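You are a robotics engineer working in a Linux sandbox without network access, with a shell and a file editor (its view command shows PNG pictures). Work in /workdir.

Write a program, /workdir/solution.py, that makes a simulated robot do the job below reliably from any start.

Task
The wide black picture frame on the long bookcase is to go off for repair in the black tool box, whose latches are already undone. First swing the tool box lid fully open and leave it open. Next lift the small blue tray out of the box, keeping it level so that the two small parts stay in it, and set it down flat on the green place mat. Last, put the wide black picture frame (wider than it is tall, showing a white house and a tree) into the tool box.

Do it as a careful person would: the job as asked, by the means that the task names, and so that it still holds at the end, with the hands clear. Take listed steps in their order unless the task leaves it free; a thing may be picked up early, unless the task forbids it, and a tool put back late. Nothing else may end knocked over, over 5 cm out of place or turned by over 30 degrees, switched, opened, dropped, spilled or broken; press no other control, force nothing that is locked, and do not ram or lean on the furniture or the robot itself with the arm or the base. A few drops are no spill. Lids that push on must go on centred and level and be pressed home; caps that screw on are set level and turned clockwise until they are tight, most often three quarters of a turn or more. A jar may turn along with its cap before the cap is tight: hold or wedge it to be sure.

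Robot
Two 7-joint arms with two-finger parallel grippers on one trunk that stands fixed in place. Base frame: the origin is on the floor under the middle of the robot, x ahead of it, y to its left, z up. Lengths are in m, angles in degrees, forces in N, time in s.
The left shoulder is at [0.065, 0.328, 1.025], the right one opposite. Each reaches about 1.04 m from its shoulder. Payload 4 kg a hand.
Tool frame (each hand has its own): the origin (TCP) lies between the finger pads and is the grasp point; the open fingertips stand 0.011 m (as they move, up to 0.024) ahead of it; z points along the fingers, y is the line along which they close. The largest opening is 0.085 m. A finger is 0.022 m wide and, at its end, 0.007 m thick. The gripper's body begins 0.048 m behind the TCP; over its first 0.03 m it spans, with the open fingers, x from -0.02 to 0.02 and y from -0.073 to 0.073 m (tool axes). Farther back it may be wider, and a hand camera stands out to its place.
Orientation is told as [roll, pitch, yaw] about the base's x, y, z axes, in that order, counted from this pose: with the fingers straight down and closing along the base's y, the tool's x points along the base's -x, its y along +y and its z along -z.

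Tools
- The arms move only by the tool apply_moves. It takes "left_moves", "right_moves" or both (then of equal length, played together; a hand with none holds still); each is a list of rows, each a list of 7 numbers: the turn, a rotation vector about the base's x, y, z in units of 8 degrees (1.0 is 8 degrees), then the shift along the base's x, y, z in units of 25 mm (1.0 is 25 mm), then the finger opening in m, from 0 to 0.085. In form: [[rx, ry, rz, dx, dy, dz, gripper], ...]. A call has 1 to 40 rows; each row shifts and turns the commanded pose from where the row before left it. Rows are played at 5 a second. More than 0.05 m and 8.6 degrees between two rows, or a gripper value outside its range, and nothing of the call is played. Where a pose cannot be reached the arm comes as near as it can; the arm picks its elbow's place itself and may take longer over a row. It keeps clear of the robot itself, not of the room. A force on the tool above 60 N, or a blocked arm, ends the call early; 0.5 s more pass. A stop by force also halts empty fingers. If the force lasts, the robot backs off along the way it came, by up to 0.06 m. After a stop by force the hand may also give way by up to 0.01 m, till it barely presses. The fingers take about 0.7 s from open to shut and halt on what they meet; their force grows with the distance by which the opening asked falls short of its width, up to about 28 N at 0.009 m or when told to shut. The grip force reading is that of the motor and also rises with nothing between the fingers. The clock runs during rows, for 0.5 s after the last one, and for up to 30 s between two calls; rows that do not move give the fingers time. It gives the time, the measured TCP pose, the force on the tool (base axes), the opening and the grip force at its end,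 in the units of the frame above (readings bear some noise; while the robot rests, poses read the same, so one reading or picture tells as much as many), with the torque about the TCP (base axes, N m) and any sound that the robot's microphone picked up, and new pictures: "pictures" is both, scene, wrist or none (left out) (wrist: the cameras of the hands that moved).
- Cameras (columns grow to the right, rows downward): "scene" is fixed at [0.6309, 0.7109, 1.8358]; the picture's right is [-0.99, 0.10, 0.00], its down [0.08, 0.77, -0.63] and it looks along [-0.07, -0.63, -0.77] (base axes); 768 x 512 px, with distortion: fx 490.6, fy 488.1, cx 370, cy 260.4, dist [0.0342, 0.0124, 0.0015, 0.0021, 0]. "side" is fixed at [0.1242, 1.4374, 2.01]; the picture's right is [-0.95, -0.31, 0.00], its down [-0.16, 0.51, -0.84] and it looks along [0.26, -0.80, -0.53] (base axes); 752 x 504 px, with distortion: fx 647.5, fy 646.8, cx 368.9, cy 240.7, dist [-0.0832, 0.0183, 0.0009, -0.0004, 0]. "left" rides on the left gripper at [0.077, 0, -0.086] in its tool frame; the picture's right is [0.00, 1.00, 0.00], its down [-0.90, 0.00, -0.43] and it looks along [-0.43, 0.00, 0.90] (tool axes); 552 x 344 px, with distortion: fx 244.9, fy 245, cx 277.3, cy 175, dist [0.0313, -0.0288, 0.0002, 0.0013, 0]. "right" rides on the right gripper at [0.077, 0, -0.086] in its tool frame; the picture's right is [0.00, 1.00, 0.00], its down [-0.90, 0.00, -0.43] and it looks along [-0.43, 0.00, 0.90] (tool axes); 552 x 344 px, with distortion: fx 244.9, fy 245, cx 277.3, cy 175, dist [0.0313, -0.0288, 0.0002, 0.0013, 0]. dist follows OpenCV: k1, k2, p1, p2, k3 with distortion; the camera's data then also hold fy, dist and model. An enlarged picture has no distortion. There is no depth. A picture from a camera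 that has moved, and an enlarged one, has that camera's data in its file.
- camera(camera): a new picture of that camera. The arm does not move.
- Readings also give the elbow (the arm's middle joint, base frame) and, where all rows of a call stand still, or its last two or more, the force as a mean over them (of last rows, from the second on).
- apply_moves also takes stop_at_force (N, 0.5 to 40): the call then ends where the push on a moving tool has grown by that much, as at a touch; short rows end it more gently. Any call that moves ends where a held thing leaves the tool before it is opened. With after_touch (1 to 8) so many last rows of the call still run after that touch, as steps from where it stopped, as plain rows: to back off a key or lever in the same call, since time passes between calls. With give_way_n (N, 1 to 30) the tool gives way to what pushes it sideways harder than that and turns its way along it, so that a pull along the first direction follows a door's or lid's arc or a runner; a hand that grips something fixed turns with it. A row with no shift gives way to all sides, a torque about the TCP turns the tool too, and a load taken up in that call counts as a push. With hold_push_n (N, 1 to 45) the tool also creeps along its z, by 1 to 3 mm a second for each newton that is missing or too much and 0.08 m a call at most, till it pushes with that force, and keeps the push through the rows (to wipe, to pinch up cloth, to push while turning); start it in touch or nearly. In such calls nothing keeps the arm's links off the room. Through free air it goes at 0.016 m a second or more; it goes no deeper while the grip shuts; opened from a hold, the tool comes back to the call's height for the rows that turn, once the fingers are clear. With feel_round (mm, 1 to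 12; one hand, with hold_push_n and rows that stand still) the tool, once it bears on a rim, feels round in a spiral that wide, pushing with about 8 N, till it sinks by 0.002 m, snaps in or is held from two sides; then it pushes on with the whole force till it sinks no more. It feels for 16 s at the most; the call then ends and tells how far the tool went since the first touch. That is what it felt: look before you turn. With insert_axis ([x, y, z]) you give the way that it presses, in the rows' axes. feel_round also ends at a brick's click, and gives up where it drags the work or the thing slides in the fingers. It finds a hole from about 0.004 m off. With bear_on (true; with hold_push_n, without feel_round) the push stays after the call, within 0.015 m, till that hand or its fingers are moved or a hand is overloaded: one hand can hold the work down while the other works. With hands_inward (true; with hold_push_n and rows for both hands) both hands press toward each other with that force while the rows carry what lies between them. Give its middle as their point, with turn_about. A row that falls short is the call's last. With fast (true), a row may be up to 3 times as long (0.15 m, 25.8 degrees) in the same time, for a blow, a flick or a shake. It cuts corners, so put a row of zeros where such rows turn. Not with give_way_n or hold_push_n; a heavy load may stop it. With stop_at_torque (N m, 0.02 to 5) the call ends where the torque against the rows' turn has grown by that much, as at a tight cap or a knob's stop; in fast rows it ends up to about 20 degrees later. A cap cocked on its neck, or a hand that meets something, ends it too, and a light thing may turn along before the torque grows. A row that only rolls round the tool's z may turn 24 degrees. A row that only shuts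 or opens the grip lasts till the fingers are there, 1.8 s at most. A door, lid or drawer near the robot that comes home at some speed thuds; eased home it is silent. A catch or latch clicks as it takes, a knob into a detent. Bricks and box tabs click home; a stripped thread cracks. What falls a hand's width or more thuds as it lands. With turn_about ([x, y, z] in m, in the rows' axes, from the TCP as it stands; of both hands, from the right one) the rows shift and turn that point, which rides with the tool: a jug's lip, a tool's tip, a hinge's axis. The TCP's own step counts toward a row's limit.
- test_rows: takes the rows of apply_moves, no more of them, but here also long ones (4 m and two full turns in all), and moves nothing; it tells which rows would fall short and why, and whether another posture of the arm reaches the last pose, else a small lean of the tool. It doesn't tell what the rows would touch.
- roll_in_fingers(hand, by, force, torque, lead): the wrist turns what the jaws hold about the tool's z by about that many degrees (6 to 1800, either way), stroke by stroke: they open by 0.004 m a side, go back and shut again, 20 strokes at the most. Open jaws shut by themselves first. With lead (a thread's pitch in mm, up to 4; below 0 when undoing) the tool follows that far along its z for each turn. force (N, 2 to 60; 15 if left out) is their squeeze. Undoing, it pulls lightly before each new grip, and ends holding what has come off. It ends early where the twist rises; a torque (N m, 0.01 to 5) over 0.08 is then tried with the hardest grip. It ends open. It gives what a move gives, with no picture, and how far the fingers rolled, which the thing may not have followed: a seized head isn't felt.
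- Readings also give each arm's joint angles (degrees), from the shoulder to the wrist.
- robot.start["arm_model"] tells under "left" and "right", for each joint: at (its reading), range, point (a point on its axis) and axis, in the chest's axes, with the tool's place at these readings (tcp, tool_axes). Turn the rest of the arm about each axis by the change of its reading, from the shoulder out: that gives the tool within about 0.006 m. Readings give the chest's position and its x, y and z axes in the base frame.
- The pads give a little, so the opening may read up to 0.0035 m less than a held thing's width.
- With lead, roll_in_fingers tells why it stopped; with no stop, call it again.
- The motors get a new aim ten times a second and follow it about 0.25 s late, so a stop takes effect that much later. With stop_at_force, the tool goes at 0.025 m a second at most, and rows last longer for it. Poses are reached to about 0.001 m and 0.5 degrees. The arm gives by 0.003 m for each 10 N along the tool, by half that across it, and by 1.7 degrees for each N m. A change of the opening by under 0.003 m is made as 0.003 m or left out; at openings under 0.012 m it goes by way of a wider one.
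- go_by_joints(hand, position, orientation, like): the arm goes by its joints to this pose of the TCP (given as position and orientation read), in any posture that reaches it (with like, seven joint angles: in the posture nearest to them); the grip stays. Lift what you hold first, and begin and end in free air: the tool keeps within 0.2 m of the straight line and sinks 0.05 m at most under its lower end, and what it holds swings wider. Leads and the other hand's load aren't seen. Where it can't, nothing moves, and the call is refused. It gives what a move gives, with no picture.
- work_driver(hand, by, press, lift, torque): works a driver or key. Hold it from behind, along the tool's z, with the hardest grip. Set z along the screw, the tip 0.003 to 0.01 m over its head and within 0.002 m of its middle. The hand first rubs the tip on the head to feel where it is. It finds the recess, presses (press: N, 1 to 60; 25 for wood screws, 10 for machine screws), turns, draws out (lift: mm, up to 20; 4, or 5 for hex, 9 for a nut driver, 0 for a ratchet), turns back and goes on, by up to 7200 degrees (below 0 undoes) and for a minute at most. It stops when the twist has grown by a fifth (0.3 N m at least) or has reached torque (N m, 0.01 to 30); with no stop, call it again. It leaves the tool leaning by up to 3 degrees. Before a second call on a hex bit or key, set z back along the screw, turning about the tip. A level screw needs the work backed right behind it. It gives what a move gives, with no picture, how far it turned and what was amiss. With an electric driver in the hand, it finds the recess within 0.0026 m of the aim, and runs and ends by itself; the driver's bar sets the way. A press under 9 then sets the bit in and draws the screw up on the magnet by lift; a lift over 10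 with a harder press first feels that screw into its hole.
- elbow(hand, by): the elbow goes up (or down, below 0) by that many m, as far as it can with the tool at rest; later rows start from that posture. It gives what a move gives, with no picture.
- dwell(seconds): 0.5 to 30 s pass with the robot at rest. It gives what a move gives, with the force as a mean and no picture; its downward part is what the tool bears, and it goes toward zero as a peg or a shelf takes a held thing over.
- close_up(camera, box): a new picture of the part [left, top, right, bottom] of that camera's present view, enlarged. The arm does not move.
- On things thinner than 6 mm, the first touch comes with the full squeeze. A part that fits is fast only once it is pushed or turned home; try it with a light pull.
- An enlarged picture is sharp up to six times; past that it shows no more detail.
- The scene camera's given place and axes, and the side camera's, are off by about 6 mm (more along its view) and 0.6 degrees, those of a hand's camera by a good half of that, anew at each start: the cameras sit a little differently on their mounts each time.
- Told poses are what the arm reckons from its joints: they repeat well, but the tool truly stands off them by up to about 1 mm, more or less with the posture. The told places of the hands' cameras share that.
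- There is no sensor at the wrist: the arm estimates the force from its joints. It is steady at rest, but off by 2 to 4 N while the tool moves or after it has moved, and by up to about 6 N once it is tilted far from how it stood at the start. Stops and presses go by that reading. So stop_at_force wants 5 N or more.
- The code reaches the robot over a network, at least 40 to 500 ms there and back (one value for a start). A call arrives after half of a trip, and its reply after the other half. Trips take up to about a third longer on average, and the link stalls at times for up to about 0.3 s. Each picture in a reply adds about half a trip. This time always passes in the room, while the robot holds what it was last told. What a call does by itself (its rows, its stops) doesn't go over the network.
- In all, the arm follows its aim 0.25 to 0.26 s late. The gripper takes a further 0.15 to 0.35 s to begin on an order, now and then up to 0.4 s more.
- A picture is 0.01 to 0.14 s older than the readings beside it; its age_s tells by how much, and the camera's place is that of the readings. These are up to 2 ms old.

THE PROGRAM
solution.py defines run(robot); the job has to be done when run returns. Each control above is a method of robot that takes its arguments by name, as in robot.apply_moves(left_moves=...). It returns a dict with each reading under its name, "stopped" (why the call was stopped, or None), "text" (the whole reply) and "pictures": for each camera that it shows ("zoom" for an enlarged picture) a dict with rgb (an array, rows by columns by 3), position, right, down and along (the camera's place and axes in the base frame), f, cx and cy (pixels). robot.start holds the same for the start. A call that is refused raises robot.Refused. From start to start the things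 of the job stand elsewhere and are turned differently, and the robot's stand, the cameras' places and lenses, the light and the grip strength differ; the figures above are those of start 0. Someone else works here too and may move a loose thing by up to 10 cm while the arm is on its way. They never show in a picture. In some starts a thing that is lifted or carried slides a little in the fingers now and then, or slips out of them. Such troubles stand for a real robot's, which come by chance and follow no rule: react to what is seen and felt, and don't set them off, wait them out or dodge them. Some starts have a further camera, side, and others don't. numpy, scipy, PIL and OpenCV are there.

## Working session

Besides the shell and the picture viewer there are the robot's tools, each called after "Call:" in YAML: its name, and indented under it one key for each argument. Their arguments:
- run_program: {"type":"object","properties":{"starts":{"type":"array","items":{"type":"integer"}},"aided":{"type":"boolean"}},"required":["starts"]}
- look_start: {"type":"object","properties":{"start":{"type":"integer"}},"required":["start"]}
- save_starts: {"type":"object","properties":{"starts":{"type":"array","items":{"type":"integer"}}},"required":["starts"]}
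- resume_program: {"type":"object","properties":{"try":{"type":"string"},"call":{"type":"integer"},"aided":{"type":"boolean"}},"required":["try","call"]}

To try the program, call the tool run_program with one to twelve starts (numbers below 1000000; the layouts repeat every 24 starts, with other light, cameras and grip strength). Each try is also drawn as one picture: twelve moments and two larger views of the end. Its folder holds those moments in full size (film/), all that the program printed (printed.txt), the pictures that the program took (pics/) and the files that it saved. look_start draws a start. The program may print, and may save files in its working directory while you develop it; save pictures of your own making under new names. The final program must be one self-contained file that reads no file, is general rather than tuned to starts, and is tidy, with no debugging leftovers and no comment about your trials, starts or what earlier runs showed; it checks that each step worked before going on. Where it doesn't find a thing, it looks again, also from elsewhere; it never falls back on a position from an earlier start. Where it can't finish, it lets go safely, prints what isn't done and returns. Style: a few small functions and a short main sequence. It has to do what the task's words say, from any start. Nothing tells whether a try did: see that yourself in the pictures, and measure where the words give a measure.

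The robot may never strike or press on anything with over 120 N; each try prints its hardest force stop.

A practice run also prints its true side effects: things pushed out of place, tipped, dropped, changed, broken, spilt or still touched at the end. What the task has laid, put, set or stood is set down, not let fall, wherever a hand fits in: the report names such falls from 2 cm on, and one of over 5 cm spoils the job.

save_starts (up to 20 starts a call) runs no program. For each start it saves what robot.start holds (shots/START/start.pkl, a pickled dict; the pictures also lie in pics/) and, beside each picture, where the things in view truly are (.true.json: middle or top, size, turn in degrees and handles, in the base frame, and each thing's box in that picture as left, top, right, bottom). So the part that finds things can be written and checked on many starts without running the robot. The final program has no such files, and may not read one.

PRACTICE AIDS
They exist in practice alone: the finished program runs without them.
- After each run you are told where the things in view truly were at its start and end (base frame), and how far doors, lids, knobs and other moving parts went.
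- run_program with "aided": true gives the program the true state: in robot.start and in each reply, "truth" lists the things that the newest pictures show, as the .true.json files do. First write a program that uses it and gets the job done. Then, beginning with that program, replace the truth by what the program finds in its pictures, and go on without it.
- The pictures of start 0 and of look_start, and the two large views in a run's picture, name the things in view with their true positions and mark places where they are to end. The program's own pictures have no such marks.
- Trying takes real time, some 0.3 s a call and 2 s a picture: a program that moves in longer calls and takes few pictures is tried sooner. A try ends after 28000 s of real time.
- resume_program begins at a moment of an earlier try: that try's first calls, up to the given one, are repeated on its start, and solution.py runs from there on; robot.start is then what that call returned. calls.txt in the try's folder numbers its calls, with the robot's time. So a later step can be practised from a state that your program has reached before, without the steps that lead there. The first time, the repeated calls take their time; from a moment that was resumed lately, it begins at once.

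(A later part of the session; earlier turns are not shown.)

View /workdir/runs/031_start162/film.png

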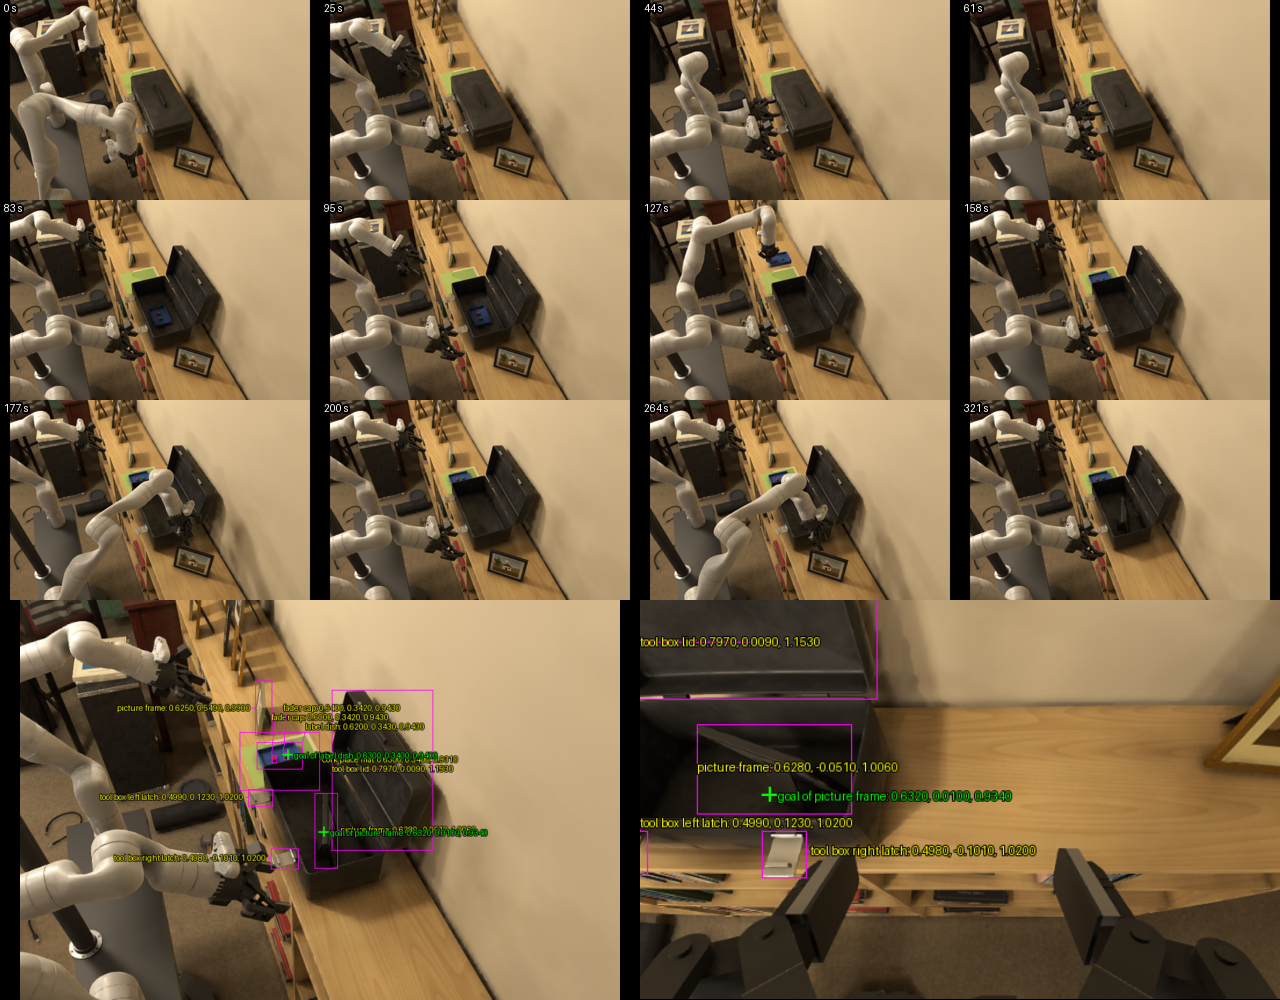

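View /workdir/runs/031_start164/film.png

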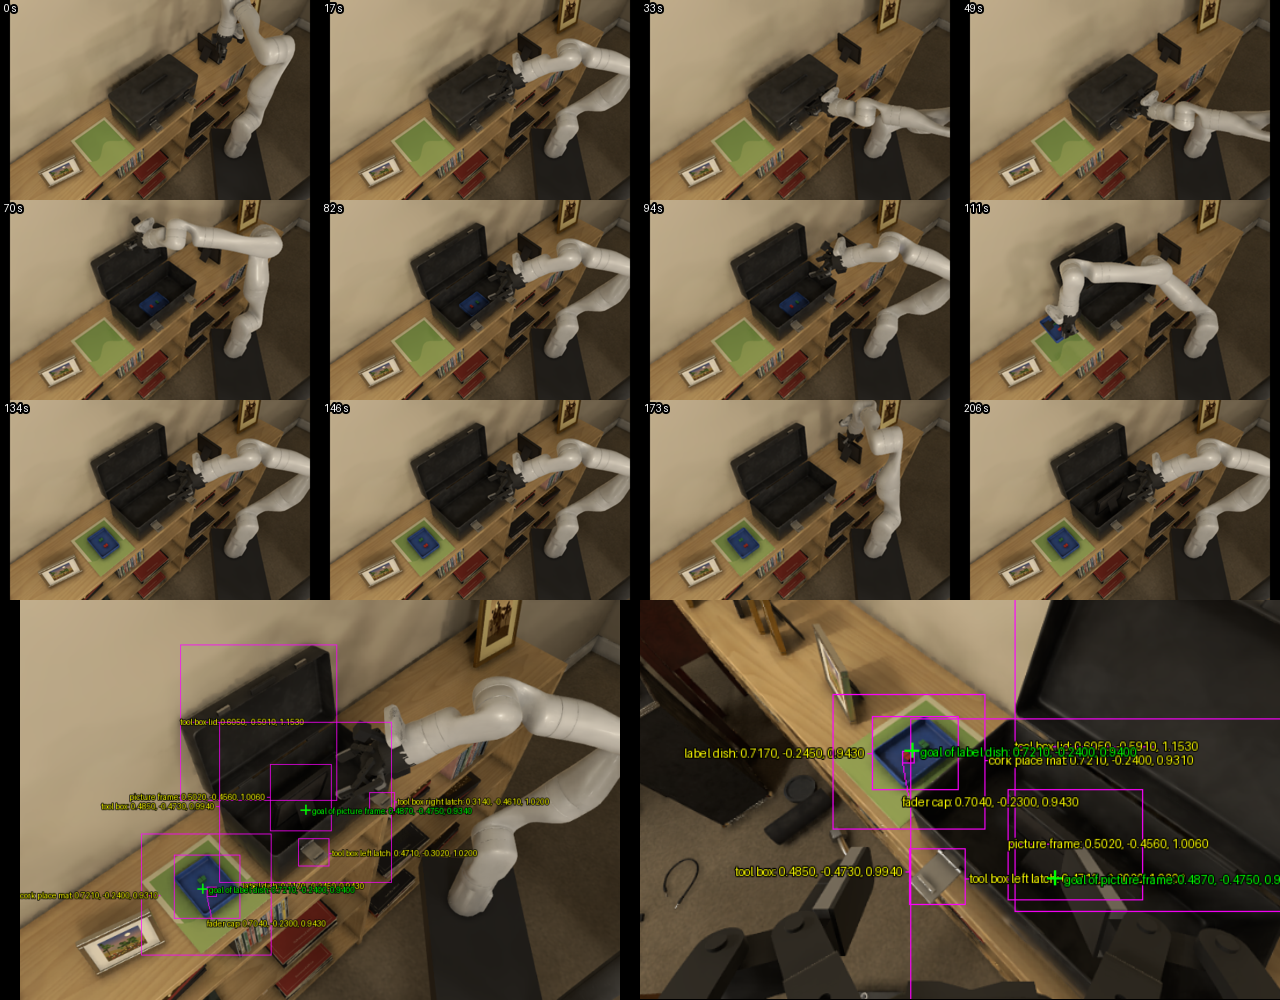

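```bash
cd /workdir; ls runs/031_start162 runs/031_start162/film; ls runs/031_start164/pics | grep png; cat runs/031_start162/calls.txt | sed -n 105,160p | cut -c1-200
```

```text
runs/031_start162:
calls.txt
film
film.png
pics
printed.txt
solution.py

runs/031_start162/film:
00_0s.png
01_25s.png
02_44s.png
03_61s.png
04_83s.png
05_95s.png
06_127s.png
07_158s.png
08_177s.png
09_200s.png
10_264s.png
11_321s.png
000_left.png
000_right.png
000_scene.png
000_side.png
007_scene.png
008_right.png
009_left.png
010_side.png
012_scene.png
013_right.png
014_left.png
015_side.png
018_scene.png
019_left.png
020_side.png
057_scene.png
058_right.png
059_left.png
060_side.png
061_scene.png
062_right.png
063_left.png
064_side.png
065_scene.png
066_right.png
067_left.png
068_side.png
070_scene.png
071_right.png
072_left.png
073_side.png
074_right.png
078_scene.png
079_right.png
080_left.png
081_side.png
082_right.png
087_right.png
101_scene.png
102_right.png
103_left.png
104_side.png
107_right.png
110_scene.png
111_right.png
112_left.png
113_side.png
114_scene.png
115_right.png
116_left.png
117_side.png
122_scene.png
123_right.png
124_left.png
125_side.png
129_right.png
144_right.png
146_right.png
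105 185.7 s camera
106 186.9 s apply_moves
107 189.0 s apply_moves
108 191.1 s apply_moves
109 193.2 s apply_moves
110 195.0 s apply_moves
111 197.2 s apply_moves
112 198.7 s apply_moves
113 199.8 s go_by_joints
114 200.0 s camera
115 200.4 s camera
116 200.7 s camera
117 201.0 s camera
118 204.3 s apply_moves
119 204.5 s camera
120 206.9 s apply_moves
121 207.0 s camera
122 209.8 s apply_moves
123 211.0 s apply_moves
124 211.9 s apply_moves
125 213.5 s go_by_joints
126 228.3 s camera
127 228.7 s camera
128 229.0 s camera
129 229.3 s camera
130 260.2 s apply_moves
131 261.1 s test_rows
132 263.4 s apply_moves
133 263.6 s camera
134 264.1 s camera
135 264.4 s camera
136 264.7 s camera
137 266.9 s test_rows
138 267.8 s apply_moves
139 272.0 s apply_moves
140 272.2 s camera
141 273.3 s apply_moves
142 275.2 s apply_moves
143 281.6 s apply_moves
144 287.4 s apply_moves
145 290.6 s apply_moves
146 292.5 s apply_moves
147 293.8 s apply_moves
148 295.7 s apply_moves
149 297.6 s apply_moves
150 300.5 s apply_moves
151 301.7 s apply_moves
152 309.7 s go_by_joints
153 311.5 s apply_moves
154 311.7 s camera
155 314.0 s apply_moves
156 314.2 s camera
157 317.0 s apply_moves
158 318.2 s apply_moves
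159 319.1 s apply_moves
160 320.7 s go_by_joints
```

```bash
cd /workdir && cat > dev/ends.py <<'E'
import sys,glob,cv2,numpy as np
run,out=sys.argv[1:3]
ims=[]
for d in sorted(glob.glob(f'runs/{run}_start*')):
    f=sorted(glob.glob(d+'/film/*.png'))[-1]
    im=cv2.resize(cv2.imread(f),(480,320),interpolation=cv2.INTER_AREA)
    im=np.clip(255*(im/255.)**0.7,0,255).astype(np.uint8)
    cv2.putText(im,d.split('start')[-1],(5,20),0,0.7,(0,255,255),2)
    ims.append(im)
while len(ims)%3: ims.append(np.zeros_like(ims[0]))
cv2.imwrite(out,np.vstack([np.hstack(ims[i:i+3]) for i in range(0,len(ims),3)]))
E
python3 dev/ends.py 031 tmp/n1.png
```

```text
(no output)
```

View /workdir/tmp/n1.png

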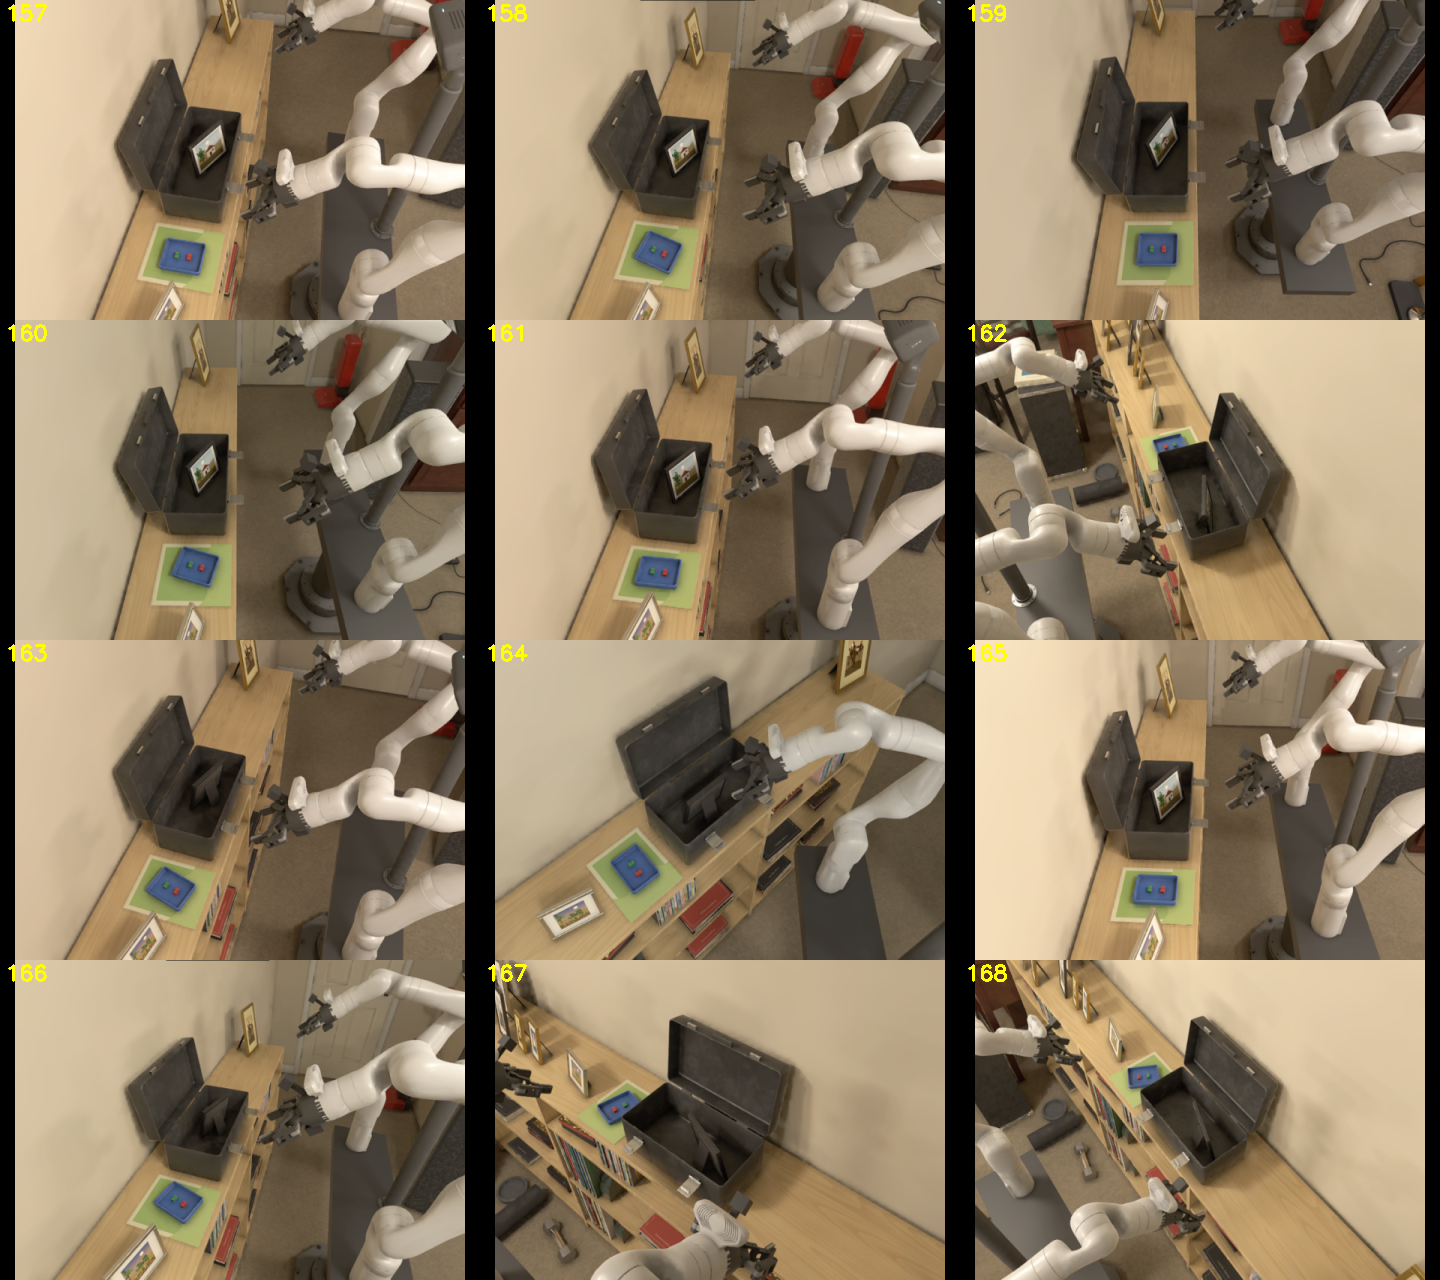

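Call:
run_program:
  starts: [169,170,171,172,173,174,175,176,177,178,179,180]
  aided: false

```text
start 169: the program ran to its end; ended at 1041 s after 335 calls; force stops 0; side effects: none; picture: runs/032_start169/film.png
truly, at the start (base frame, m): tool box lid middle [0.677, 0.01, 1.095], turned to -0.0 degrees (shut 0.0, open 100.0); cork place mat middle [0.68, 0.34, 0.931], turned -90.0 degrees; picture frame middle [0.661, -0.322, 1.002], turned 71.0 degrees; tool box left latch middle [0.547, 0.122, 1.02], turned to 90.0 degrees (shut 0.0, open 90.0); tool box right latch middle [0.547, -0.102, 1.02], turned to 90.0 degrees (shut 0.0, open 90.0); picture frame middle [0.675, 0.549, 0.99], turned -104.0 degrees; disc case middle [0.627, 0.327, 0.812], turned -90.0 degrees; disc case middle [0.63, 0.351, 0.812], turned -90.0 degrees; disc case middle [0.628, 0.291, 0.812], turned -90.0 degrees; disc case middle [0.635, 0.339, 0.812], turned -90.0 degrees; disc case middle [0.633, 0.303, 0.812], turned -90.0 degrees; disc case middle [0.635, 0.315, 0.812], turned -90.0 degrees; disc case middle [0.632, 0.267, 0.812], turned -90.0 degrees; disc case middle [0.636, 0.279, 0.812], turned -90.0 degrees; disc case middle [0.629, 0.255, 0.812], turned -90.0 degrees; disc case middle [0.631, 0.243, 0.812], turned -90.0 degrees
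truly, at the end (base frame, m): tool box lid middle [0.849, 0.01, 1.153], turned to 100.0 degrees (shut 0.0, open 100.0); label dish middle [0.675, 0.327, 0.943], turned -15.0 degrees; cork place mat middle [0.68, 0.34, 0.931], turned -90.0 degrees; picture frame middle [0.684, -0.048, 1.006], turned 71.0 degrees; gig box top [0.684, 0.009, 0.934], turned -90.0 degrees; tool box left latch middle [0.55, 0.12, 1.02], turned to 90.0 degrees (shut 0.0, open 90.0); tool box right latch middle [0.552, -0.104, 1.02], turned to 90.0 degrees (shut 0.0, open 90.0); fader cap middle [0.656, 0.332, 0.943], turned -15.0 degrees; fader cap middle [0.694, 0.322, 0.943], turned -15.0 degrees; picture frame middle [0.675, 0.549, 0.99], turned -104.0 degrees
truly, parts that move: tool box lid turns from 0 (shut) to 100 (open) degrees: -0 at the start, -0 to 100 on the way, 100 at the end; tool box left latch turns from 0 (shut) to 90 (open) degrees: 90 at the start, 90 to 90 on the way, 90 at the end; tool box right latch turns from 0 (shut) to 90 (open) degrees: 90 at the start, 90 to 90 on the way, 90 at the end
stow_frame: the frame is not seen in the box
stow_frame: the frame was not found
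stow_frame: the frame was not found
stow_frame: the frame was not found
stow_frame: the frame was not found
stow_frame: the frame was not found
stow_frame: the frame was not found
Not done: put the frame in the box

start 170: the program ran to its end; ended at 259 s after 123 calls; force stops 0; side effects: none; picture: runs/032_start170/film.png
truly, at the start (base frame, m): tool box lid middle [0.677, 0.01, 1.095], turned to -0.0 degrees (shut 0.0, open 100.0); cork place mat middle [0.68, 0.34, 0.931], turned -90.0 degrees; picture frame middle [0.727, -0.39, 1.002], turned -24.0 degrees; tool box left latch middle [0.547, 0.122, 1.02], turned to 90.0 degrees (shut 0.0, open 90.0); tool box right latch middle [0.547, -0.102, 1.02], turned to 90.0 degrees (shut 0.0, open 90.0); picture frame middle [0.675, 0.549, 0.99], turned -104.0 degrees; disc case middle [0.627, 0.327, 0.812], turned -90.0 degrees; disc case middle [0.63, 0.351, 0.812], turned -90.0 degrees; disc case middle [0.628, 0.291, 0.812], turned -90.0 degrees; disc case middle [0.635, 0.339, 0.812], turned -90.0 degrees; disc case middle [0.633, 0.303, 0.812], turned -90.0 degrees; disc case middle [0.635, 0.315, 0.812], turned -90.0 degrees; disc case middle [0.632, 0.267, 0.812], turned -90.0 degrees; disc case middle [0.636, 0.279, 0.812], turned -90.0 degrees; disc case middle [0.629, 0.255, 0.812], turned -90.0 degrees; disc case middle [0.631, 0.243, 0.812], turned -90.0 degrees
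truly, at the end (base frame, m): tool box lid middle [0.846, 0.011, 1.153], turned to 100.0 degrees (shut 0.0, open 100.0); label dish middle [0.675, 0.33, 0.943], turned -13.0 degrees; cork place mat middle [0.68, 0.34, 0.931], turned -90.0 degrees; picture frame middle [0.681, -0.047, 1.006], turned 71.0 degrees; gig box top [0.681, 0.01, 0.934], turned -90.0 degrees; tool box left latch middle [0.547, 0.121, 1.02], turned to 90.0 degrees (shut 0.0, open 90.0); tool box right latch middle [0.548, -0.103, 1.02], turned to 90.0 degrees (shut 0.0, open 90.0); fader cap middle [0.656, 0.335, 0.943], turned -13.0 degrees; fader cap middle [0.695, 0.326, 0.943], turned -13.0 degrees; picture frame middle [0.675, 0.549, 0.99], turned -104.0 degrees
truly, parts that move: tool box lid turns from 0 (shut) to 100 (open) degrees: -0 at the start, -0 to 100 on the way, 100 at the end; tool box left latch turns from 0 (shut) to 90 (open) degrees: 90 at the start, 90 to 90 on the way, 90 at the end; tool box right latch turns from 0 (shut) to 90 (open) degrees: 90 at the start, 90 to 90 on the way, 90 at the end
Done.

start 171: the program ran to its end; ended at 214 s after 123 calls; force stops 0; side effects: none; picture: runs/032_start171/film.png
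truly, at the start (base frame, m): tool box lid middle [0.627, 0.01, 1.095], turned to -0.0 degrees (shut 0.0, open 100.0); cork place mat middle [0.63, 0.34, 0.931], turned -90.0 degrees; picture frame middle [0.608, -0.283, 1.002], turned 146.0 degrees; tool box left latch middle [0.497, 0.122, 1.02], turned to 90.0 degrees (shut 0.0, open 90.0); tool box right latch middle [0.497, -0.102, 1.02], turned to 90.0 degrees (shut 0.0, open 90.0); picture frame middle [0.625, 0.549, 0.99], turned -104.0 degrees; disc case middle [0.577, 0.327, 0.812], turned -90.0 degrees; disc case middle [0.58, 0.351, 0.812], turned -90.0 degrees; disc case middle [0.578, 0.291, 0.812], turned -90.0 degrees; disc case middle [0.585, 0.339, 0.812], turned -90.0 degrees; disc case middle [0.585, 0.315, 0.812], turned -90.0 degrees; disc case middle [0.583, 0.303, 0.812], turned -90.0 degrees; disc case middle [0.586, 0.279, 0.812], turned -90.0 degrees; disc case middle [0.582, 0.267, 0.812], turned -90.0 degrees; disc case middle [0.579, 0.255, 0.812], turned -90.0 degrees; disc case middle [0.581, 0.243, 0.812], turned -90.0 degrees
truly, at the end (base frame, m): tool box lid middle [0.798, 0.005, 1.153], turned to 100.0 degrees (shut 0.0, open 100.0); label dish middle [0.626, 0.336, 0.943], turned 0.0 degrees; cork place mat middle [0.63, 0.34, 0.931], turned -90.0 degrees; picture frame middle [0.628, -0.019, 1.006], turned -122.0 degrees; gig box top [0.632, 0.008, 0.934], turned -91.0 degrees; tool box left latch middle [0.501, 0.122, 1.02], turned to 90.0 degrees (shut 0.0, open 90.0); tool box right latch middle [0.497, -0.102, 1.02], turned to 90.0 degrees (shut 0.0, open 90.0); fader cap middle [0.606, 0.336, 0.943], turned 0.0 degrees; fader cap middle [0.646, 0.336, 0.943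], turned 0.0 degrees; picture frame middle [0.625, 0.549, 0.99], turned -104.0 degrees
truly, parts that move: tool box lid turns from 0 (shut) to 100 (open) degrees: -0 at the start, -0 to 100 on the way, 100 at the end; tool box left latch turns from 0 (shut) to 90 (open) degrees: 90 at the start, 90 to 90 on the way, 90 at the end; tool box right latch turns from 0 (shut) to 90 (open) degrees: 90 at the start, 90 to 90 on the way, 90 at the end
Done.

start 172: the program ran to its end; ended at 245 s after 125 calls; force stops 0; side effects: none; picture: runs/032_start172/film.png
truly, at the start (base frame, m): tool box lid middle [0.677, 0.01, 1.095], turned to -0.0 degrees (shut 0.0, open 100.0); cork place mat middle [0.68, 0.34, 0.931], turned -90.0 degrees; picture frame middle [0.72, -0.393, 1.002], turned -28.0 degrees; tool box left latch middle [0.547, 0.122, 1.02], turned to 90.0 degrees (shut 0.0, open 90.0); tool box right latch middle [0.547, -0.102, 1.02], turned to 90.0 degrees (shut 0.0, open 90.0); picture frame middle [0.675, 0.549, 0.99], turned -104.0 degrees; disc case middle [0.627, 0.327, 0.812], turned -90.0 degrees; disc case middle [0.63, 0.351, 0.812], turned -90.0 degrees; disc case middle [0.628, 0.291, 0.812], turned -90.0 degrees; disc case middle [0.635, 0.339, 0.812], turned -90.0 degrees; disc case middle [0.633, 0.303, 0.812], turned -90.0 degrees; disc case middle [0.635, 0.315, 0.812], turned -90.0 degrees; disc case middle [0.632, 0.267, 0.812], turned -90.0 degrees; disc case middle [0.636, 0.279, 0.812], turned -90.0 degrees; disc case middle [0.629, 0.255, 0.812], turned -90.0 degrees; disc case middle [0.631, 0.243, 0.812], turned -90.0 degrees
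truly, at the end (base frame, m): tool box lid middle [0.847, 0.01, 1.153], turned to 100.0 degrees (shut 0.0, open 100.0); label dish middle [0.68, 0.339, 0.943], turned -15.0 degrees; cork place mat middle [0.68, 0.34, 0.931], turned -90.0 degrees; picture frame middle [0.683, -0.043, 1.006], turned 70.0 degrees; gig box top [0.681, 0.009, 0.934], turned -90.0 degrees; tool box left latch middle [0.548, 0.121, 1.02], turned to 90.0 degrees (shut 0.0, open 90.0); tool box right latch middle [0.548, -0.103, 1.02], turned to 90.0 degrees (shut 0.0, open 90.0); fader cap middle [0.66, 0.344, 0.943], turned -14.0 degrees; fader cap middle [0.699, 0.333, 0.943], turned -15.0 degrees; picture frame middle [0.675, 0.549, 0.99], turned -104.0 degrees
truly, parts that move: tool box lid turns from 0 (shut) to 100 (open) degrees: -0 at the start, -0 to 100 on the way, 100 at the end; tool box left latch turns from 0 (shut) to 90 (open) degrees: 90 at the start, 90 to 90 on the way, 90 at the end; tool box right latch turns from 0 (shut) to 90 (open) degrees: 90 at the start, 90 to 90 on the way, 90 at the end
Done.

start 173: the program ran to its end; ended at 233 s after 157 calls; force stops 0; side effects: none; picture: runs/032_start173/film.png
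truly, at the start (base frame, m): tool box lid middle [0.677, 0.01, 1.095], turned to -0.0 degrees (shut 0.0, open 100.0); cork place mat middle [0.759, 0.337, 0.931], turned 97.0 degrees; picture frame middle [0.679, -0.373, 1.002], turned -134.0 degrees; tool box left latch middle [0.547, 0.122, 1.02], turned to 90.0 degrees (shut 0.0, open 90.0); tool box right latch middle [0.547, -0.102, 1.02], turned to 90.0 degrees (shut 0.0, open 90.0); picture frame middle [0.675, 0.549, 0.99], turned -104.0 degrees; disc case middle [0.627, 0.327, 0.812], turned -90.0 degrees; disc case middle [0.63, 0.351, 0.812], turned -90.0 degrees; disc case middle [0.628, 0.291, 0.812], turned -90.0 degrees; disc case middle [0.635, 0.339, 0.812], turned -90.0 degrees; disc case middle [0.633, 0.303, 0.812], turned -90.0 degrees; disc case middle [0.635, 0.315, 0.812], turned -90.0 degrees; disc case middle [0.632, 0.267, 0.812], turned -90.0 degrees; disc case middle [0.636, 0.279, 0.812], turned -90.0 degrees; disc case middle [0.629, 0.255, 0.812], turned -90.0 degrees; disc case middle [0.631, 0.243, 0.812], turned -90.0 degrees
truly, at the end (base frame, m): tool box lid middle [0.848, 0.009, 1.153], turned to 100.0 degrees (shut 0.0, open 100.0); label dish middle [0.75, 0.33, 0.943], turned -51.0 degrees; cork place mat middle [0.759, 0.337, 0.931], turned 97.0 degrees; picture frame middle [0.68, -0.045, 1.006], turned -120.0 degrees; gig box top [0.682, 0.009, 0.934], turned -90.0 degrees; tool box left latch middle [0.549, 0.12, 1.02], turned to 90.0 degrees (shut 0.0, open 90.0); tool box right latch middle [0.55, -0.104, 1.02], turned to 90.0 degrees (shut 0.0, open 90.0); picture frame middle [0.675, 0.549, 0.99], turned -104.0 degrees
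truly, parts that move: tool box lid turns from 0 (shut) to 100 (open) degrees: -0 at the start, -0 to 100 on the way, 100 at the end; tool box left latch turns from 0 (shut) to 90 (open) degrees: 90 at the start, 90 to 90 on the way, 90 at the end; tool box right latch turns from 0 (shut) to 90 (open) degrees: 90 at the start, 90 to 90 on the way, 90 at the end
move_tray: the left hand did not get there (stopped in row 8 (left hand): the held thing left the tool; the commanded pose is now the measured one)
Done.

start 174: the program ran to its end; ended at 201 s after 125 calls; force stops 0; side effects: none; picture: runs/032_start174/film.png
truly, at the start (base frame, m): tool box lid middle [0.627, 0.01, 1.095], turned to -0.0 degrees (shut 0.0, open 100.0); cork place mat middle [0.63, 0.34, 0.931], turned -90.0 degrees; picture frame middle [0.668, -0.45, 1.002], turned -144.0 degrees; tool box left latch middle [0.497, 0.122, 1.02], turned to 90.0 degrees (shut 0.0, open 90.0); tool box right latch middle [0.497, -0.102, 1.02], turned to 90.0 degrees (shut 0.0, open 90.0); picture frame middle [0.625, 0.549, 0.99], turned -104.0 degrees; disc case middle [0.577, 0.327, 0.812], turned -90.0 degrees; disc case middle [0.58, 0.351, 0.812], turned -90.0 degrees; disc case middle [0.578, 0.291, 0.812], turned -90.0 degrees; disc case middle [0.585, 0.339, 0.812], turned -90.0 degrees; disc case middle [0.585, 0.315, 0.812], turned -90.0 degrees; disc case middle [0.583, 0.303, 0.812], turned -90.0 degrees; disc case middle [0.586, 0.279, 0.812], turned -90.0 degrees; disc case middle [0.582, 0.267, 0.812], turned -90.0 degrees; disc case middle [0.579, 0.255, 0.812], turned -90.0 degrees; disc case middle [0.581, 0.243, 0.812], turned -90.0 degrees
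truly, at the end (base frame, m): tool box lid middle [0.797, 0.01, 1.153], turned to 100.0 degrees (shut 0.0, open 100.0); label dish middle [0.625, 0.339, 0.943], turned 1.0 degrees; cork place mat middle [0.63, 0.34, 0.931], turned -90.0 degrees; picture frame middle [0.631, -0.045, 1.006], turned -120.0 degrees; gig box top [0.631, 0.01, 0.934], turned -90.0 degrees; tool box left latch middle [0.498, 0.123, 1.02], turned to 90.0 degrees (shut 0.0, open 90.0); tool box right latch middle [0.498, -0.101, 1.02], turned to 90.0 degrees (shut 0.0, open 90.0); fader cap middle [0.605, 0.339, 0.943], turned 1.0 degrees; fader cap middle [0.645, 0.34, 0.943], turned 1.0 degrees; picture frame middle [0.625, 0.549, 0.99], turned -104.0 degrees
truly, parts that move: tool box lid turns from 0 (shut) to 100 (open) degrees: -0 at the start, -0 to 100 on the way, 100 at the end; tool box left latch turns from 0 (shut) to 90 (open) degrees: 90 at the start, 90 to 90 on the way, 90 at the end; tool box right latch turns from 0 (shut) to 90 (open) degrees: 90 at the start, 90 to 90 on the way, 90 at the end
Done.

start 175: the program ran to its end; ended at 304 s after 153 calls; force stops 0; side effects: none; picture: runs/032_start175/film.png
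truly, at the start (base frame, m): tool box lid middle [0.627, 0.01, 1.095], turned to -0.0 degrees (shut 0.0, open 100.0); cork place mat middle [0.63, 0.34, 0.931], turned -90.0 degrees; picture frame middle [0.543, -0.389, 1.002], turned 102.0 degrees; tool box left latch middle [0.497, 0.122, 1.02], turned to 90.0 degrees (shut 0.0, open 90.0); tool box right latch middle [0.497, -0.102, 1.02], turned to 90.0 degrees (shut 0.0, open 90.0); picture frame middle [0.625, 0.549, 0.99], turned -104.0 degrees; disc case middle [0.577, 0.327, 0.812], turned -90.0 degrees; disc case middle [0.58, 0.351, 0.812], turned -90.0 degrees; disc case middle [0.578, 0.291, 0.812], turned -90.0 degrees; disc case middle [0.585, 0.339, 0.812], turned -90.0 degrees; disc case middle [0.585, 0.315, 0.812], turned -90.0 degrees; disc case middle [0.583, 0.303, 0.812], turned -90.0 degrees; disc case middle [0.586, 0.279, 0.812], turned -90.0 degrees; disc case middle [0.582, 0.267, 0.812], turned -90.0 degrees; disc case middle [0.579, 0.255, 0.812], turned -90.0 degrees; disc case middle [0.581, 0.243, 0.812], turned -90.0 degrees
truly, at the end (base frame, m): tool box lid middle [0.797, 0.009, 1.153], turned to 100.0 degrees (shut 0.0, open 100.0); label dish middle [0.631, 0.337, 0.943], turned -14.0 degrees; cork place mat middle [0.63, 0.34, 0.931], turned -90.0 degrees; picture frame middle [0.63, -0.046, 1.006], turned 79.0 degrees; gig box top [0.632, 0.009, 0.934], turned -90.0 degrees; tool box left latch middle [0.499, 0.121, 1.02], turned to 90.0 degrees (shut 0.0, open 90.0); tool box right latch middle [0.499, -0.103, 1.02], turned to 90.0 degrees (shut 0.0, open 90.0); fader cap middle [0.612, 0.341, 0.943], turned -14.0 degrees; fader cap middle [0.65, 0.332, 0.943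], turned -14.0 degrees; picture frame middle [0.625, 0.549, 0.99], turned -104.0 degrees
truly, parts that move: tool box lid turns from 0 (shut) to 100 (open) degrees: -0 at the start, -0 to 100 on the way, 100 at the end; tool box left latch turns from 0 (shut) to 90 (open) degrees: 90 at the start, 90 to 90 on the way, 90 at the end; tool box right latch turns from 0 (shut) to 90 (open) degrees: 90 at the start, 90 to 90 on the way, 90 at the end
stow_frame: the frame is not where it was
Done.

start 176: the program ran to its end; ended at 215 s after 122 calls; force stops 0; side effects: none; picture: runs/032_start176/film.png
truly, at the start (base frame, m): tool box lid middle [0.727, 0.06, 1.095], turned to -0.0 degrees (shut 0.0, open 100.0); cork place mat middle [0.73, 0.39, 0.931], turned -90.0 degrees; picture frame middle [0.746, -0.253, 1.002], turned 138.0 degrees; tool box left latch middle [0.597, 0.172, 1.02], turned to 90.0 degrees (shut 0.0, open 90.0); tool box right latch middle [0.597, -0.052, 1.02], turned to 90.0 degrees (shut 0.0, open 90.0); disc case middle [0.678, 0.341, 0.812], turned -90.0 degrees; disc case middle [0.677, 0.377, 0.812], turned -90.0 degrees; disc case middle [0.679, 0.305, 0.812], turned -90.0 degrees; disc case middle [0.682, 0.317, 0.812], turned -90.0 degrees; disc case middle [0.681, 0.293, 0.812], turned -90.0 degrees; disc case middle [0.683, 0.353, 0.812], turned -90.0 degrees; disc case middle [0.679, 0.269, 0.812], turned -90.0 degrees; disc case middle [0.686, 0.329, 0.812], turned -90.0 degrees; disc case middle [0.685, 0.365, 0.812], turned -90.0 degrees; disc case middle [0.68, 0.401, 0.812], turned -90.0 degrees; disc case middle [0.678, 0.257, 0.812], turned -90.0 degrees
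truly, at the end (base frame, m): tool box lid middle [0.902, 0.057, 1.153], turned to 100.0 degrees (shut 0.0, open 100.0); label dish middle [0.729, 0.392, 0.943], turned -45.0 degrees; cork place mat middle [0.73, 0.39, 0.931], turned -90.0 degrees; picture frame middle [0.732, 0.003, 1.006], turned -122.0 degrees; gig box top [0.737, 0.059, 0.934], turned -91.0 degrees; tool box left latch middle [0.605, 0.172, 1.02], turned to 90.0 degrees (shut 0.0, open 90.0); tool box right latch middle [0.603, -0.052, 1.02], turned to 90.0 degrees (shut 0.0, open 90.0); fader cap middle [0.715, 0.406, 0.943], turned -45.0 degrees
truly, parts that move: tool box lid turns from 0 (shut) to 100 (open) degrees: -0 at the start, -0 to 100 on the way, 100 at the end; tool box left latch turns from 0 (shut) to 90 (open) degrees: 90 at the start, 90 to 90 on the way, 90 at the end; tool box right latch turns from 0 (shut) to 90 (open) degrees: 90 at the start, 90 to 90 on the way, 90 at the end
Done.

start 177: the program ran to its end; ended at 218 s after 128 calls; force stops 0; side effects: none; picture: runs/032_start177/film.png
truly, at the start (base frame, m): tool box lid middle [0.627, 0.06, 1.095], turned to -0.0 degrees (shut 0.0, open 100.0); cork place mat middle [0.63, 0.39, 0.931], turned -90.0 degrees; picture frame middle [0.738, -0.389, 1.002], turned 94.0 degrees; tool box left latch middle [0.497, 0.172, 1.02], turned to 90.0 degrees (shut 0.0, open 90.0); tool box right latch middle [0.497, -0.052, 1.02], turned to 90.0 degrees (shut 0.0, open 90.0); disc case middle [0.578, 0.341, 0.812], turned -90.0 degrees; disc case middle [0.577, 0.377, 0.812], turned -90.0 degrees; disc case middle [0.579, 0.305, 0.812], turned -90.0 degrees; disc case middle [0.582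, 0.317, 0.812], turned -90.0 degrees; disc case middle [0.583, 0.353, 0.812], turned -90.0 degrees; disc case middle [0.581, 0.293, 0.812], turned -90.0 degrees; disc case middle [0.586, 0.329, 0.812], turned -90.0 degrees; disc case middle [0.585, 0.365, 0.812], turned -90.0 degrees; disc case middle [0.579, 0.269, 0.812], turned -90.0 degrees; disc case middle [0.58, 0.401, 0.812], turned -90.0 degrees; disc case middle [0.585, 0.389, 0.812], turned -90.0 degrees
truly, at the end (base frame, m): tool box lid middle [0.796, 0.059, 1.153], turned to 100.0 degrees (shut 0.0, open 100.0); label dish middle [0.629, 0.389, 0.943], turned 0.0 degrees; cork place mat middle [0.63, 0.39, 0.931], turned -90.0 degrees; picture frame middle [0.628, 0.003, 1.006], turned -121.0 degrees; gig box top [0.631, 0.059, 0.934], turned -90.0 degrees; tool box left latch middle [0.498, 0.171, 1.02], turned to 90.0 degrees (shut 0.0, open 90.0); tool box right latch middle [0.498, -0.053, 1.02], turned to 90.0 degrees (shut 0.0, open 90.0); fader cap middle [0.609, 0.389, 0.943], turned 1.0 degrees; fader cap middle [0.649, 0.389, 0.943], turned 0.0 degrees; picture frame middle [0.625, 0.599, 0.99], turned -104.0 degrees; tool box middle [0.629, 0.059, 0.994], turned -90.0 degrees
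truly, parts that move: tool box lid turns from 0 (shut) to 100 (open) degrees: -0 at the start, -0 to 100 on the way, 100 at the end; tool box left latch turns from 0 (shut) to 90 (open) degrees: 90 at the start, 90 to 90 on the way, 90 at the end; tool box right latch turns from 0 (shut) to 90 (open) degrees: 90 at the start, 90 to 90 on the way, 90 at the end
Done.

start 178: the program ran to its end; ended at 214 s after 125 calls; force stops 0; side effects: none; picture: runs/032_start178/film.png
truly, at the start (base frame, m): tool box lid middle [0.677, 0.06, 1.095], turned to -0.0 degrees (shut 0.0, open 100.0); cork place mat middle [0.68, 0.39, 0.931], turned -90.0 degrees; picture frame middle [0.66, -0.302, 1.002], turned -61.0 degrees; tool box left latch middle [0.547, 0.172, 1.02], turned to 90.0 degrees (shut 0.0, open 90.0); tool box right latch middle [0.547, -0.052, 1.02], turned to 90.0 degrees (shut 0.0, open 90.0); disc case middle [0.628, 0.341, 0.812], turned -90.0 degrees; disc case middle [0.627, 0.377, 0.812], turned -90.0 degrees; disc case middle [0.629, 0.305, 0.812], turned -90.0 degrees; disc case middle [0.632, 0.317, 0.812], turned -90.0 degrees; disc case middle [0.633, 0.353, 0.812], turned -90.0 degrees; disc case middle [0.631, 0.293, 0.812], turned -90.0 degrees; disc case middle [0.636, 0.329, 0.812], turned -90.0 degrees; disc case middle [0.635, 0.365, 0.812], turned -90.0 degrees; disc case middle [0.629, 0.269, 0.812], turned -90.0 degrees; disc case middle [0.63, 0.401, 0.812], turned -90.0 degrees; disc case middle [0.628, 0.257, 0.812], turned -90.0 degrees
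truly, at the end (base frame, m): tool box lid middle [0.849, 0.057, 1.153], turned to 100.0 degrees (shut 0.0, open 100.0); label dish middle [0.677, 0.397, 0.943], turned -15.0 degrees; cork place mat middle [0.68, 0.39, 0.931], turned -90.0 degrees; picture frame middle [0.683, 0.009, 1.006], turned 69.0 degrees; gig box top [0.683, 0.059, 0.934], turned -91.0 degrees; tool box left latch middle [0.552, 0.173, 1.02], turned to 90.0 degrees (shut 0.0, open 90.0); tool box right latch middle [0.549, -0.051, 1.02], turned to 90.0 degrees (shut 0.0, open 90.0); fader cap middle [0.658, 0.402, 0.943], turned -15.0 degrees; fader cap middle [0.697, 0.392, 0.943], turned -14.0 degrees
truly, parts that move: tool box lid turns from 0 (shut) to 100 (open) degrees: -0 at the start, -0 to 100 on the way, 100 at the end; tool box left latch turns from 0 (shut) to 90 (open) degrees: 90 at the start, 90 to 90 on the way, 90 at the end; tool box right latch turns from 0 (shut) to 90 (open) degrees: 90 at the start, 90 to 90 on the way, 90 at the end
Done.

start 179: the program ran to its end; ended at 294 s after 160 calls; force stops 0; side effects: none; picture: runs/032_start179/film.png
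truly, at the start (base frame, m): tool box lid middle [0.627, 0.06, 1.095], turned to -0.0 degrees (shut 0.0, open 100.0); cork place mat middle [0.63, 0.39, 0.931], turned -90.0 degrees; picture frame middle [0.754, -0.288, 1.002], turned 152.0 degrees; tool box left latch middle [0.497, 0.172, 1.02], turned to 90.0 degrees (shut 0.0, open 90.0); tool box right latch middle [0.497, -0.052, 1.02], turned to 90.0 degrees (shut 0.0, open 90.0); disc case middle [0.578, 0.341, 0.812], turned -90.0 degrees; disc case middle [0.577, 0.377, 0.812], turned -90.0 degrees; disc case middle [0.579, 0.305, 0.812], turned -90.0 degrees; disc case middle [0.582, 0.317, 0.812], turned -90.0 degrees; disc case middle [0.583, 0.353, 0.812], turned -90.0 degrees; disc case middle [0.581, 0.293, 0.812], turned -90.0 degrees; disc case middle [0.586, 0.329, 0.812], turned -90.0 degrees; disc case middle [0.585, 0.365, 0.812], turned -90.0 degrees; disc case middle [0.579, 0.269, 0.812], turned -90.0 degrees; disc case middle [0.58, 0.401, 0.812], turned -90.0 degrees; disc case middle [0.585, 0.389, 0.812], turned -90.0 degrees
truly, at the end (base frame, m): tool box lid middle [0.802, 0.06, 1.153], turned to 100.0 degrees (shut 0.0, open 100.0); label dish middle [0.632, 0.39, 0.943], turned 1.0 degrees; cork place mat middle [0.63, 0.39, 0.931], turned -90.0 degrees; picture frame middle [0.633, 0.008, 1.006], turned -122.0 degrees; gig box top [0.636, 0.061, 0.934], turned -91.0 degrees; tool box left latch middle [0.504, 0.175, 1.02], turned to 90.0 degrees (shut 0.0, open 90.0); tool box right latch middle [0.502, -0.049, 1.02], turned to 90.0 degrees (shut 0.0, open 90.0); fader cap middle [0.615, 0.391, 0.943], turned 0.0 degrees; fader cap middle [0.664, 0.39, 0.943], turned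 -3.0 degrees; picture frame middle [0.625, 0.599, 0.99], turned -104.0 degrees
truly, parts that move: tool box lid turns from 0 (shut) to 100 (open) degrees: -0 at the start, -0 to 100 on the way, 100 at the end; tool box left latch turns from 0 (shut) to 90 (open) degrees: 90 at the start, 90 to 90 on the way, 90 at the end; tool box right latch turns from 0 (shut) to 90 (open) degrees: 90 at the start, 90 to 90 on the way, 90 at the end
move_tray: the left hand did not get there (stopped in row 6 (left hand): the held thing left the tool; the commanded pose is now the measured one)
Done.

start 180: the program ran to its end; ended at 204 s after 117 calls; force stops 0; side effects: none; picture: runs/032_start180/film.png
truly, at the start (base frame, m): tool box lid middle [0.677, 0.01, 1.095], turned to -0.0 degrees (shut 0.0, open 100.0); cork place mat middle [0.68, 0.34, 0.931], turned -90.0 degrees; picture frame middle [0.822, -0.373, 1.002], turned 107.0 degrees; tool box left latch middle [0.547, 0.122, 1.02], turned to 90.0 degrees (shut 0.0, open 90.0); tool box right latch middle [0.547, -0.102, 1.02], turned to 90.0 degrees (shut 0.0, open 90.0); picture frame middle [0.675, 0.549, 0.99], turned -104.0 degrees; disc case middle [0.627, 0.327, 0.812], turned -90.0 degrees; disc case middle [0.63, 0.351, 0.812], turned -90.0 degrees; disc case middle [0.628, 0.291, 0.812], turned -90.0 degrees; disc case middle [0.635, 0.339, 0.812], turned -90.0 degrees; disc case middle [0.633, 0.303, 0.812], turned -90.0 degrees; disc case middle [0.635, 0.315, 0.812], turned -90.0 degrees; disc case middle [0.632, 0.267, 0.812], turned -90.0 degrees; disc case middle [0.636, 0.279, 0.812], turned -90.0 degrees; disc case middle [0.629, 0.255, 0.812], turned -90.0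 degrees; disc case middle [0.631, 0.243, 0.812], turned -90.0 degrees
truly, at the end (base frame, m): tool box lid middle [0.848, 0.009, 1.153], turned to 100.0 degrees (shut 0.0, open 100.0); label dish middle [0.676, 0.33, 0.943], turned -14.0 degrees; cork place mat middle [0.68, 0.34, 0.931], turned -90.0 degrees; picture frame middle [0.681, -0.048, 1.006], turned -120.0 degrees; gig box top [0.683, 0.008, 0.934], turned -90.0 degrees; tool box left latch middle [0.549, 0.119, 1.02], turned to 90.0 degrees (shut 0.0, open 90.0); tool box right latch middle [0.551, -0.105, 1.02], turned to 90.0 degrees (shut 0.0, open 90.0); fader cap middle [0.656, 0.335, 0.943], turned -14.0 degrees; fader cap middle [0.695, 0.325, 0.943], turned -14.0 degrees; picture frame middle [0.675, 0.549, 0.99], turned -104.0 degrees
truly, parts that move: tool box lid turns from 0 (shut) to 100 (open) degrees: -0 at the start, -0 to 100 on the way, 100 at the end; tool box left latch turns from 0 (shut) to 90 (open) degrees: 90 at the start, 90 to 90 on the way, 90 at the end; tool box right latch turns from 0 (shut) to 90 (open) degrees: 90 at the start, 90 to 90 on the way, 90 at the end
Done.
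```

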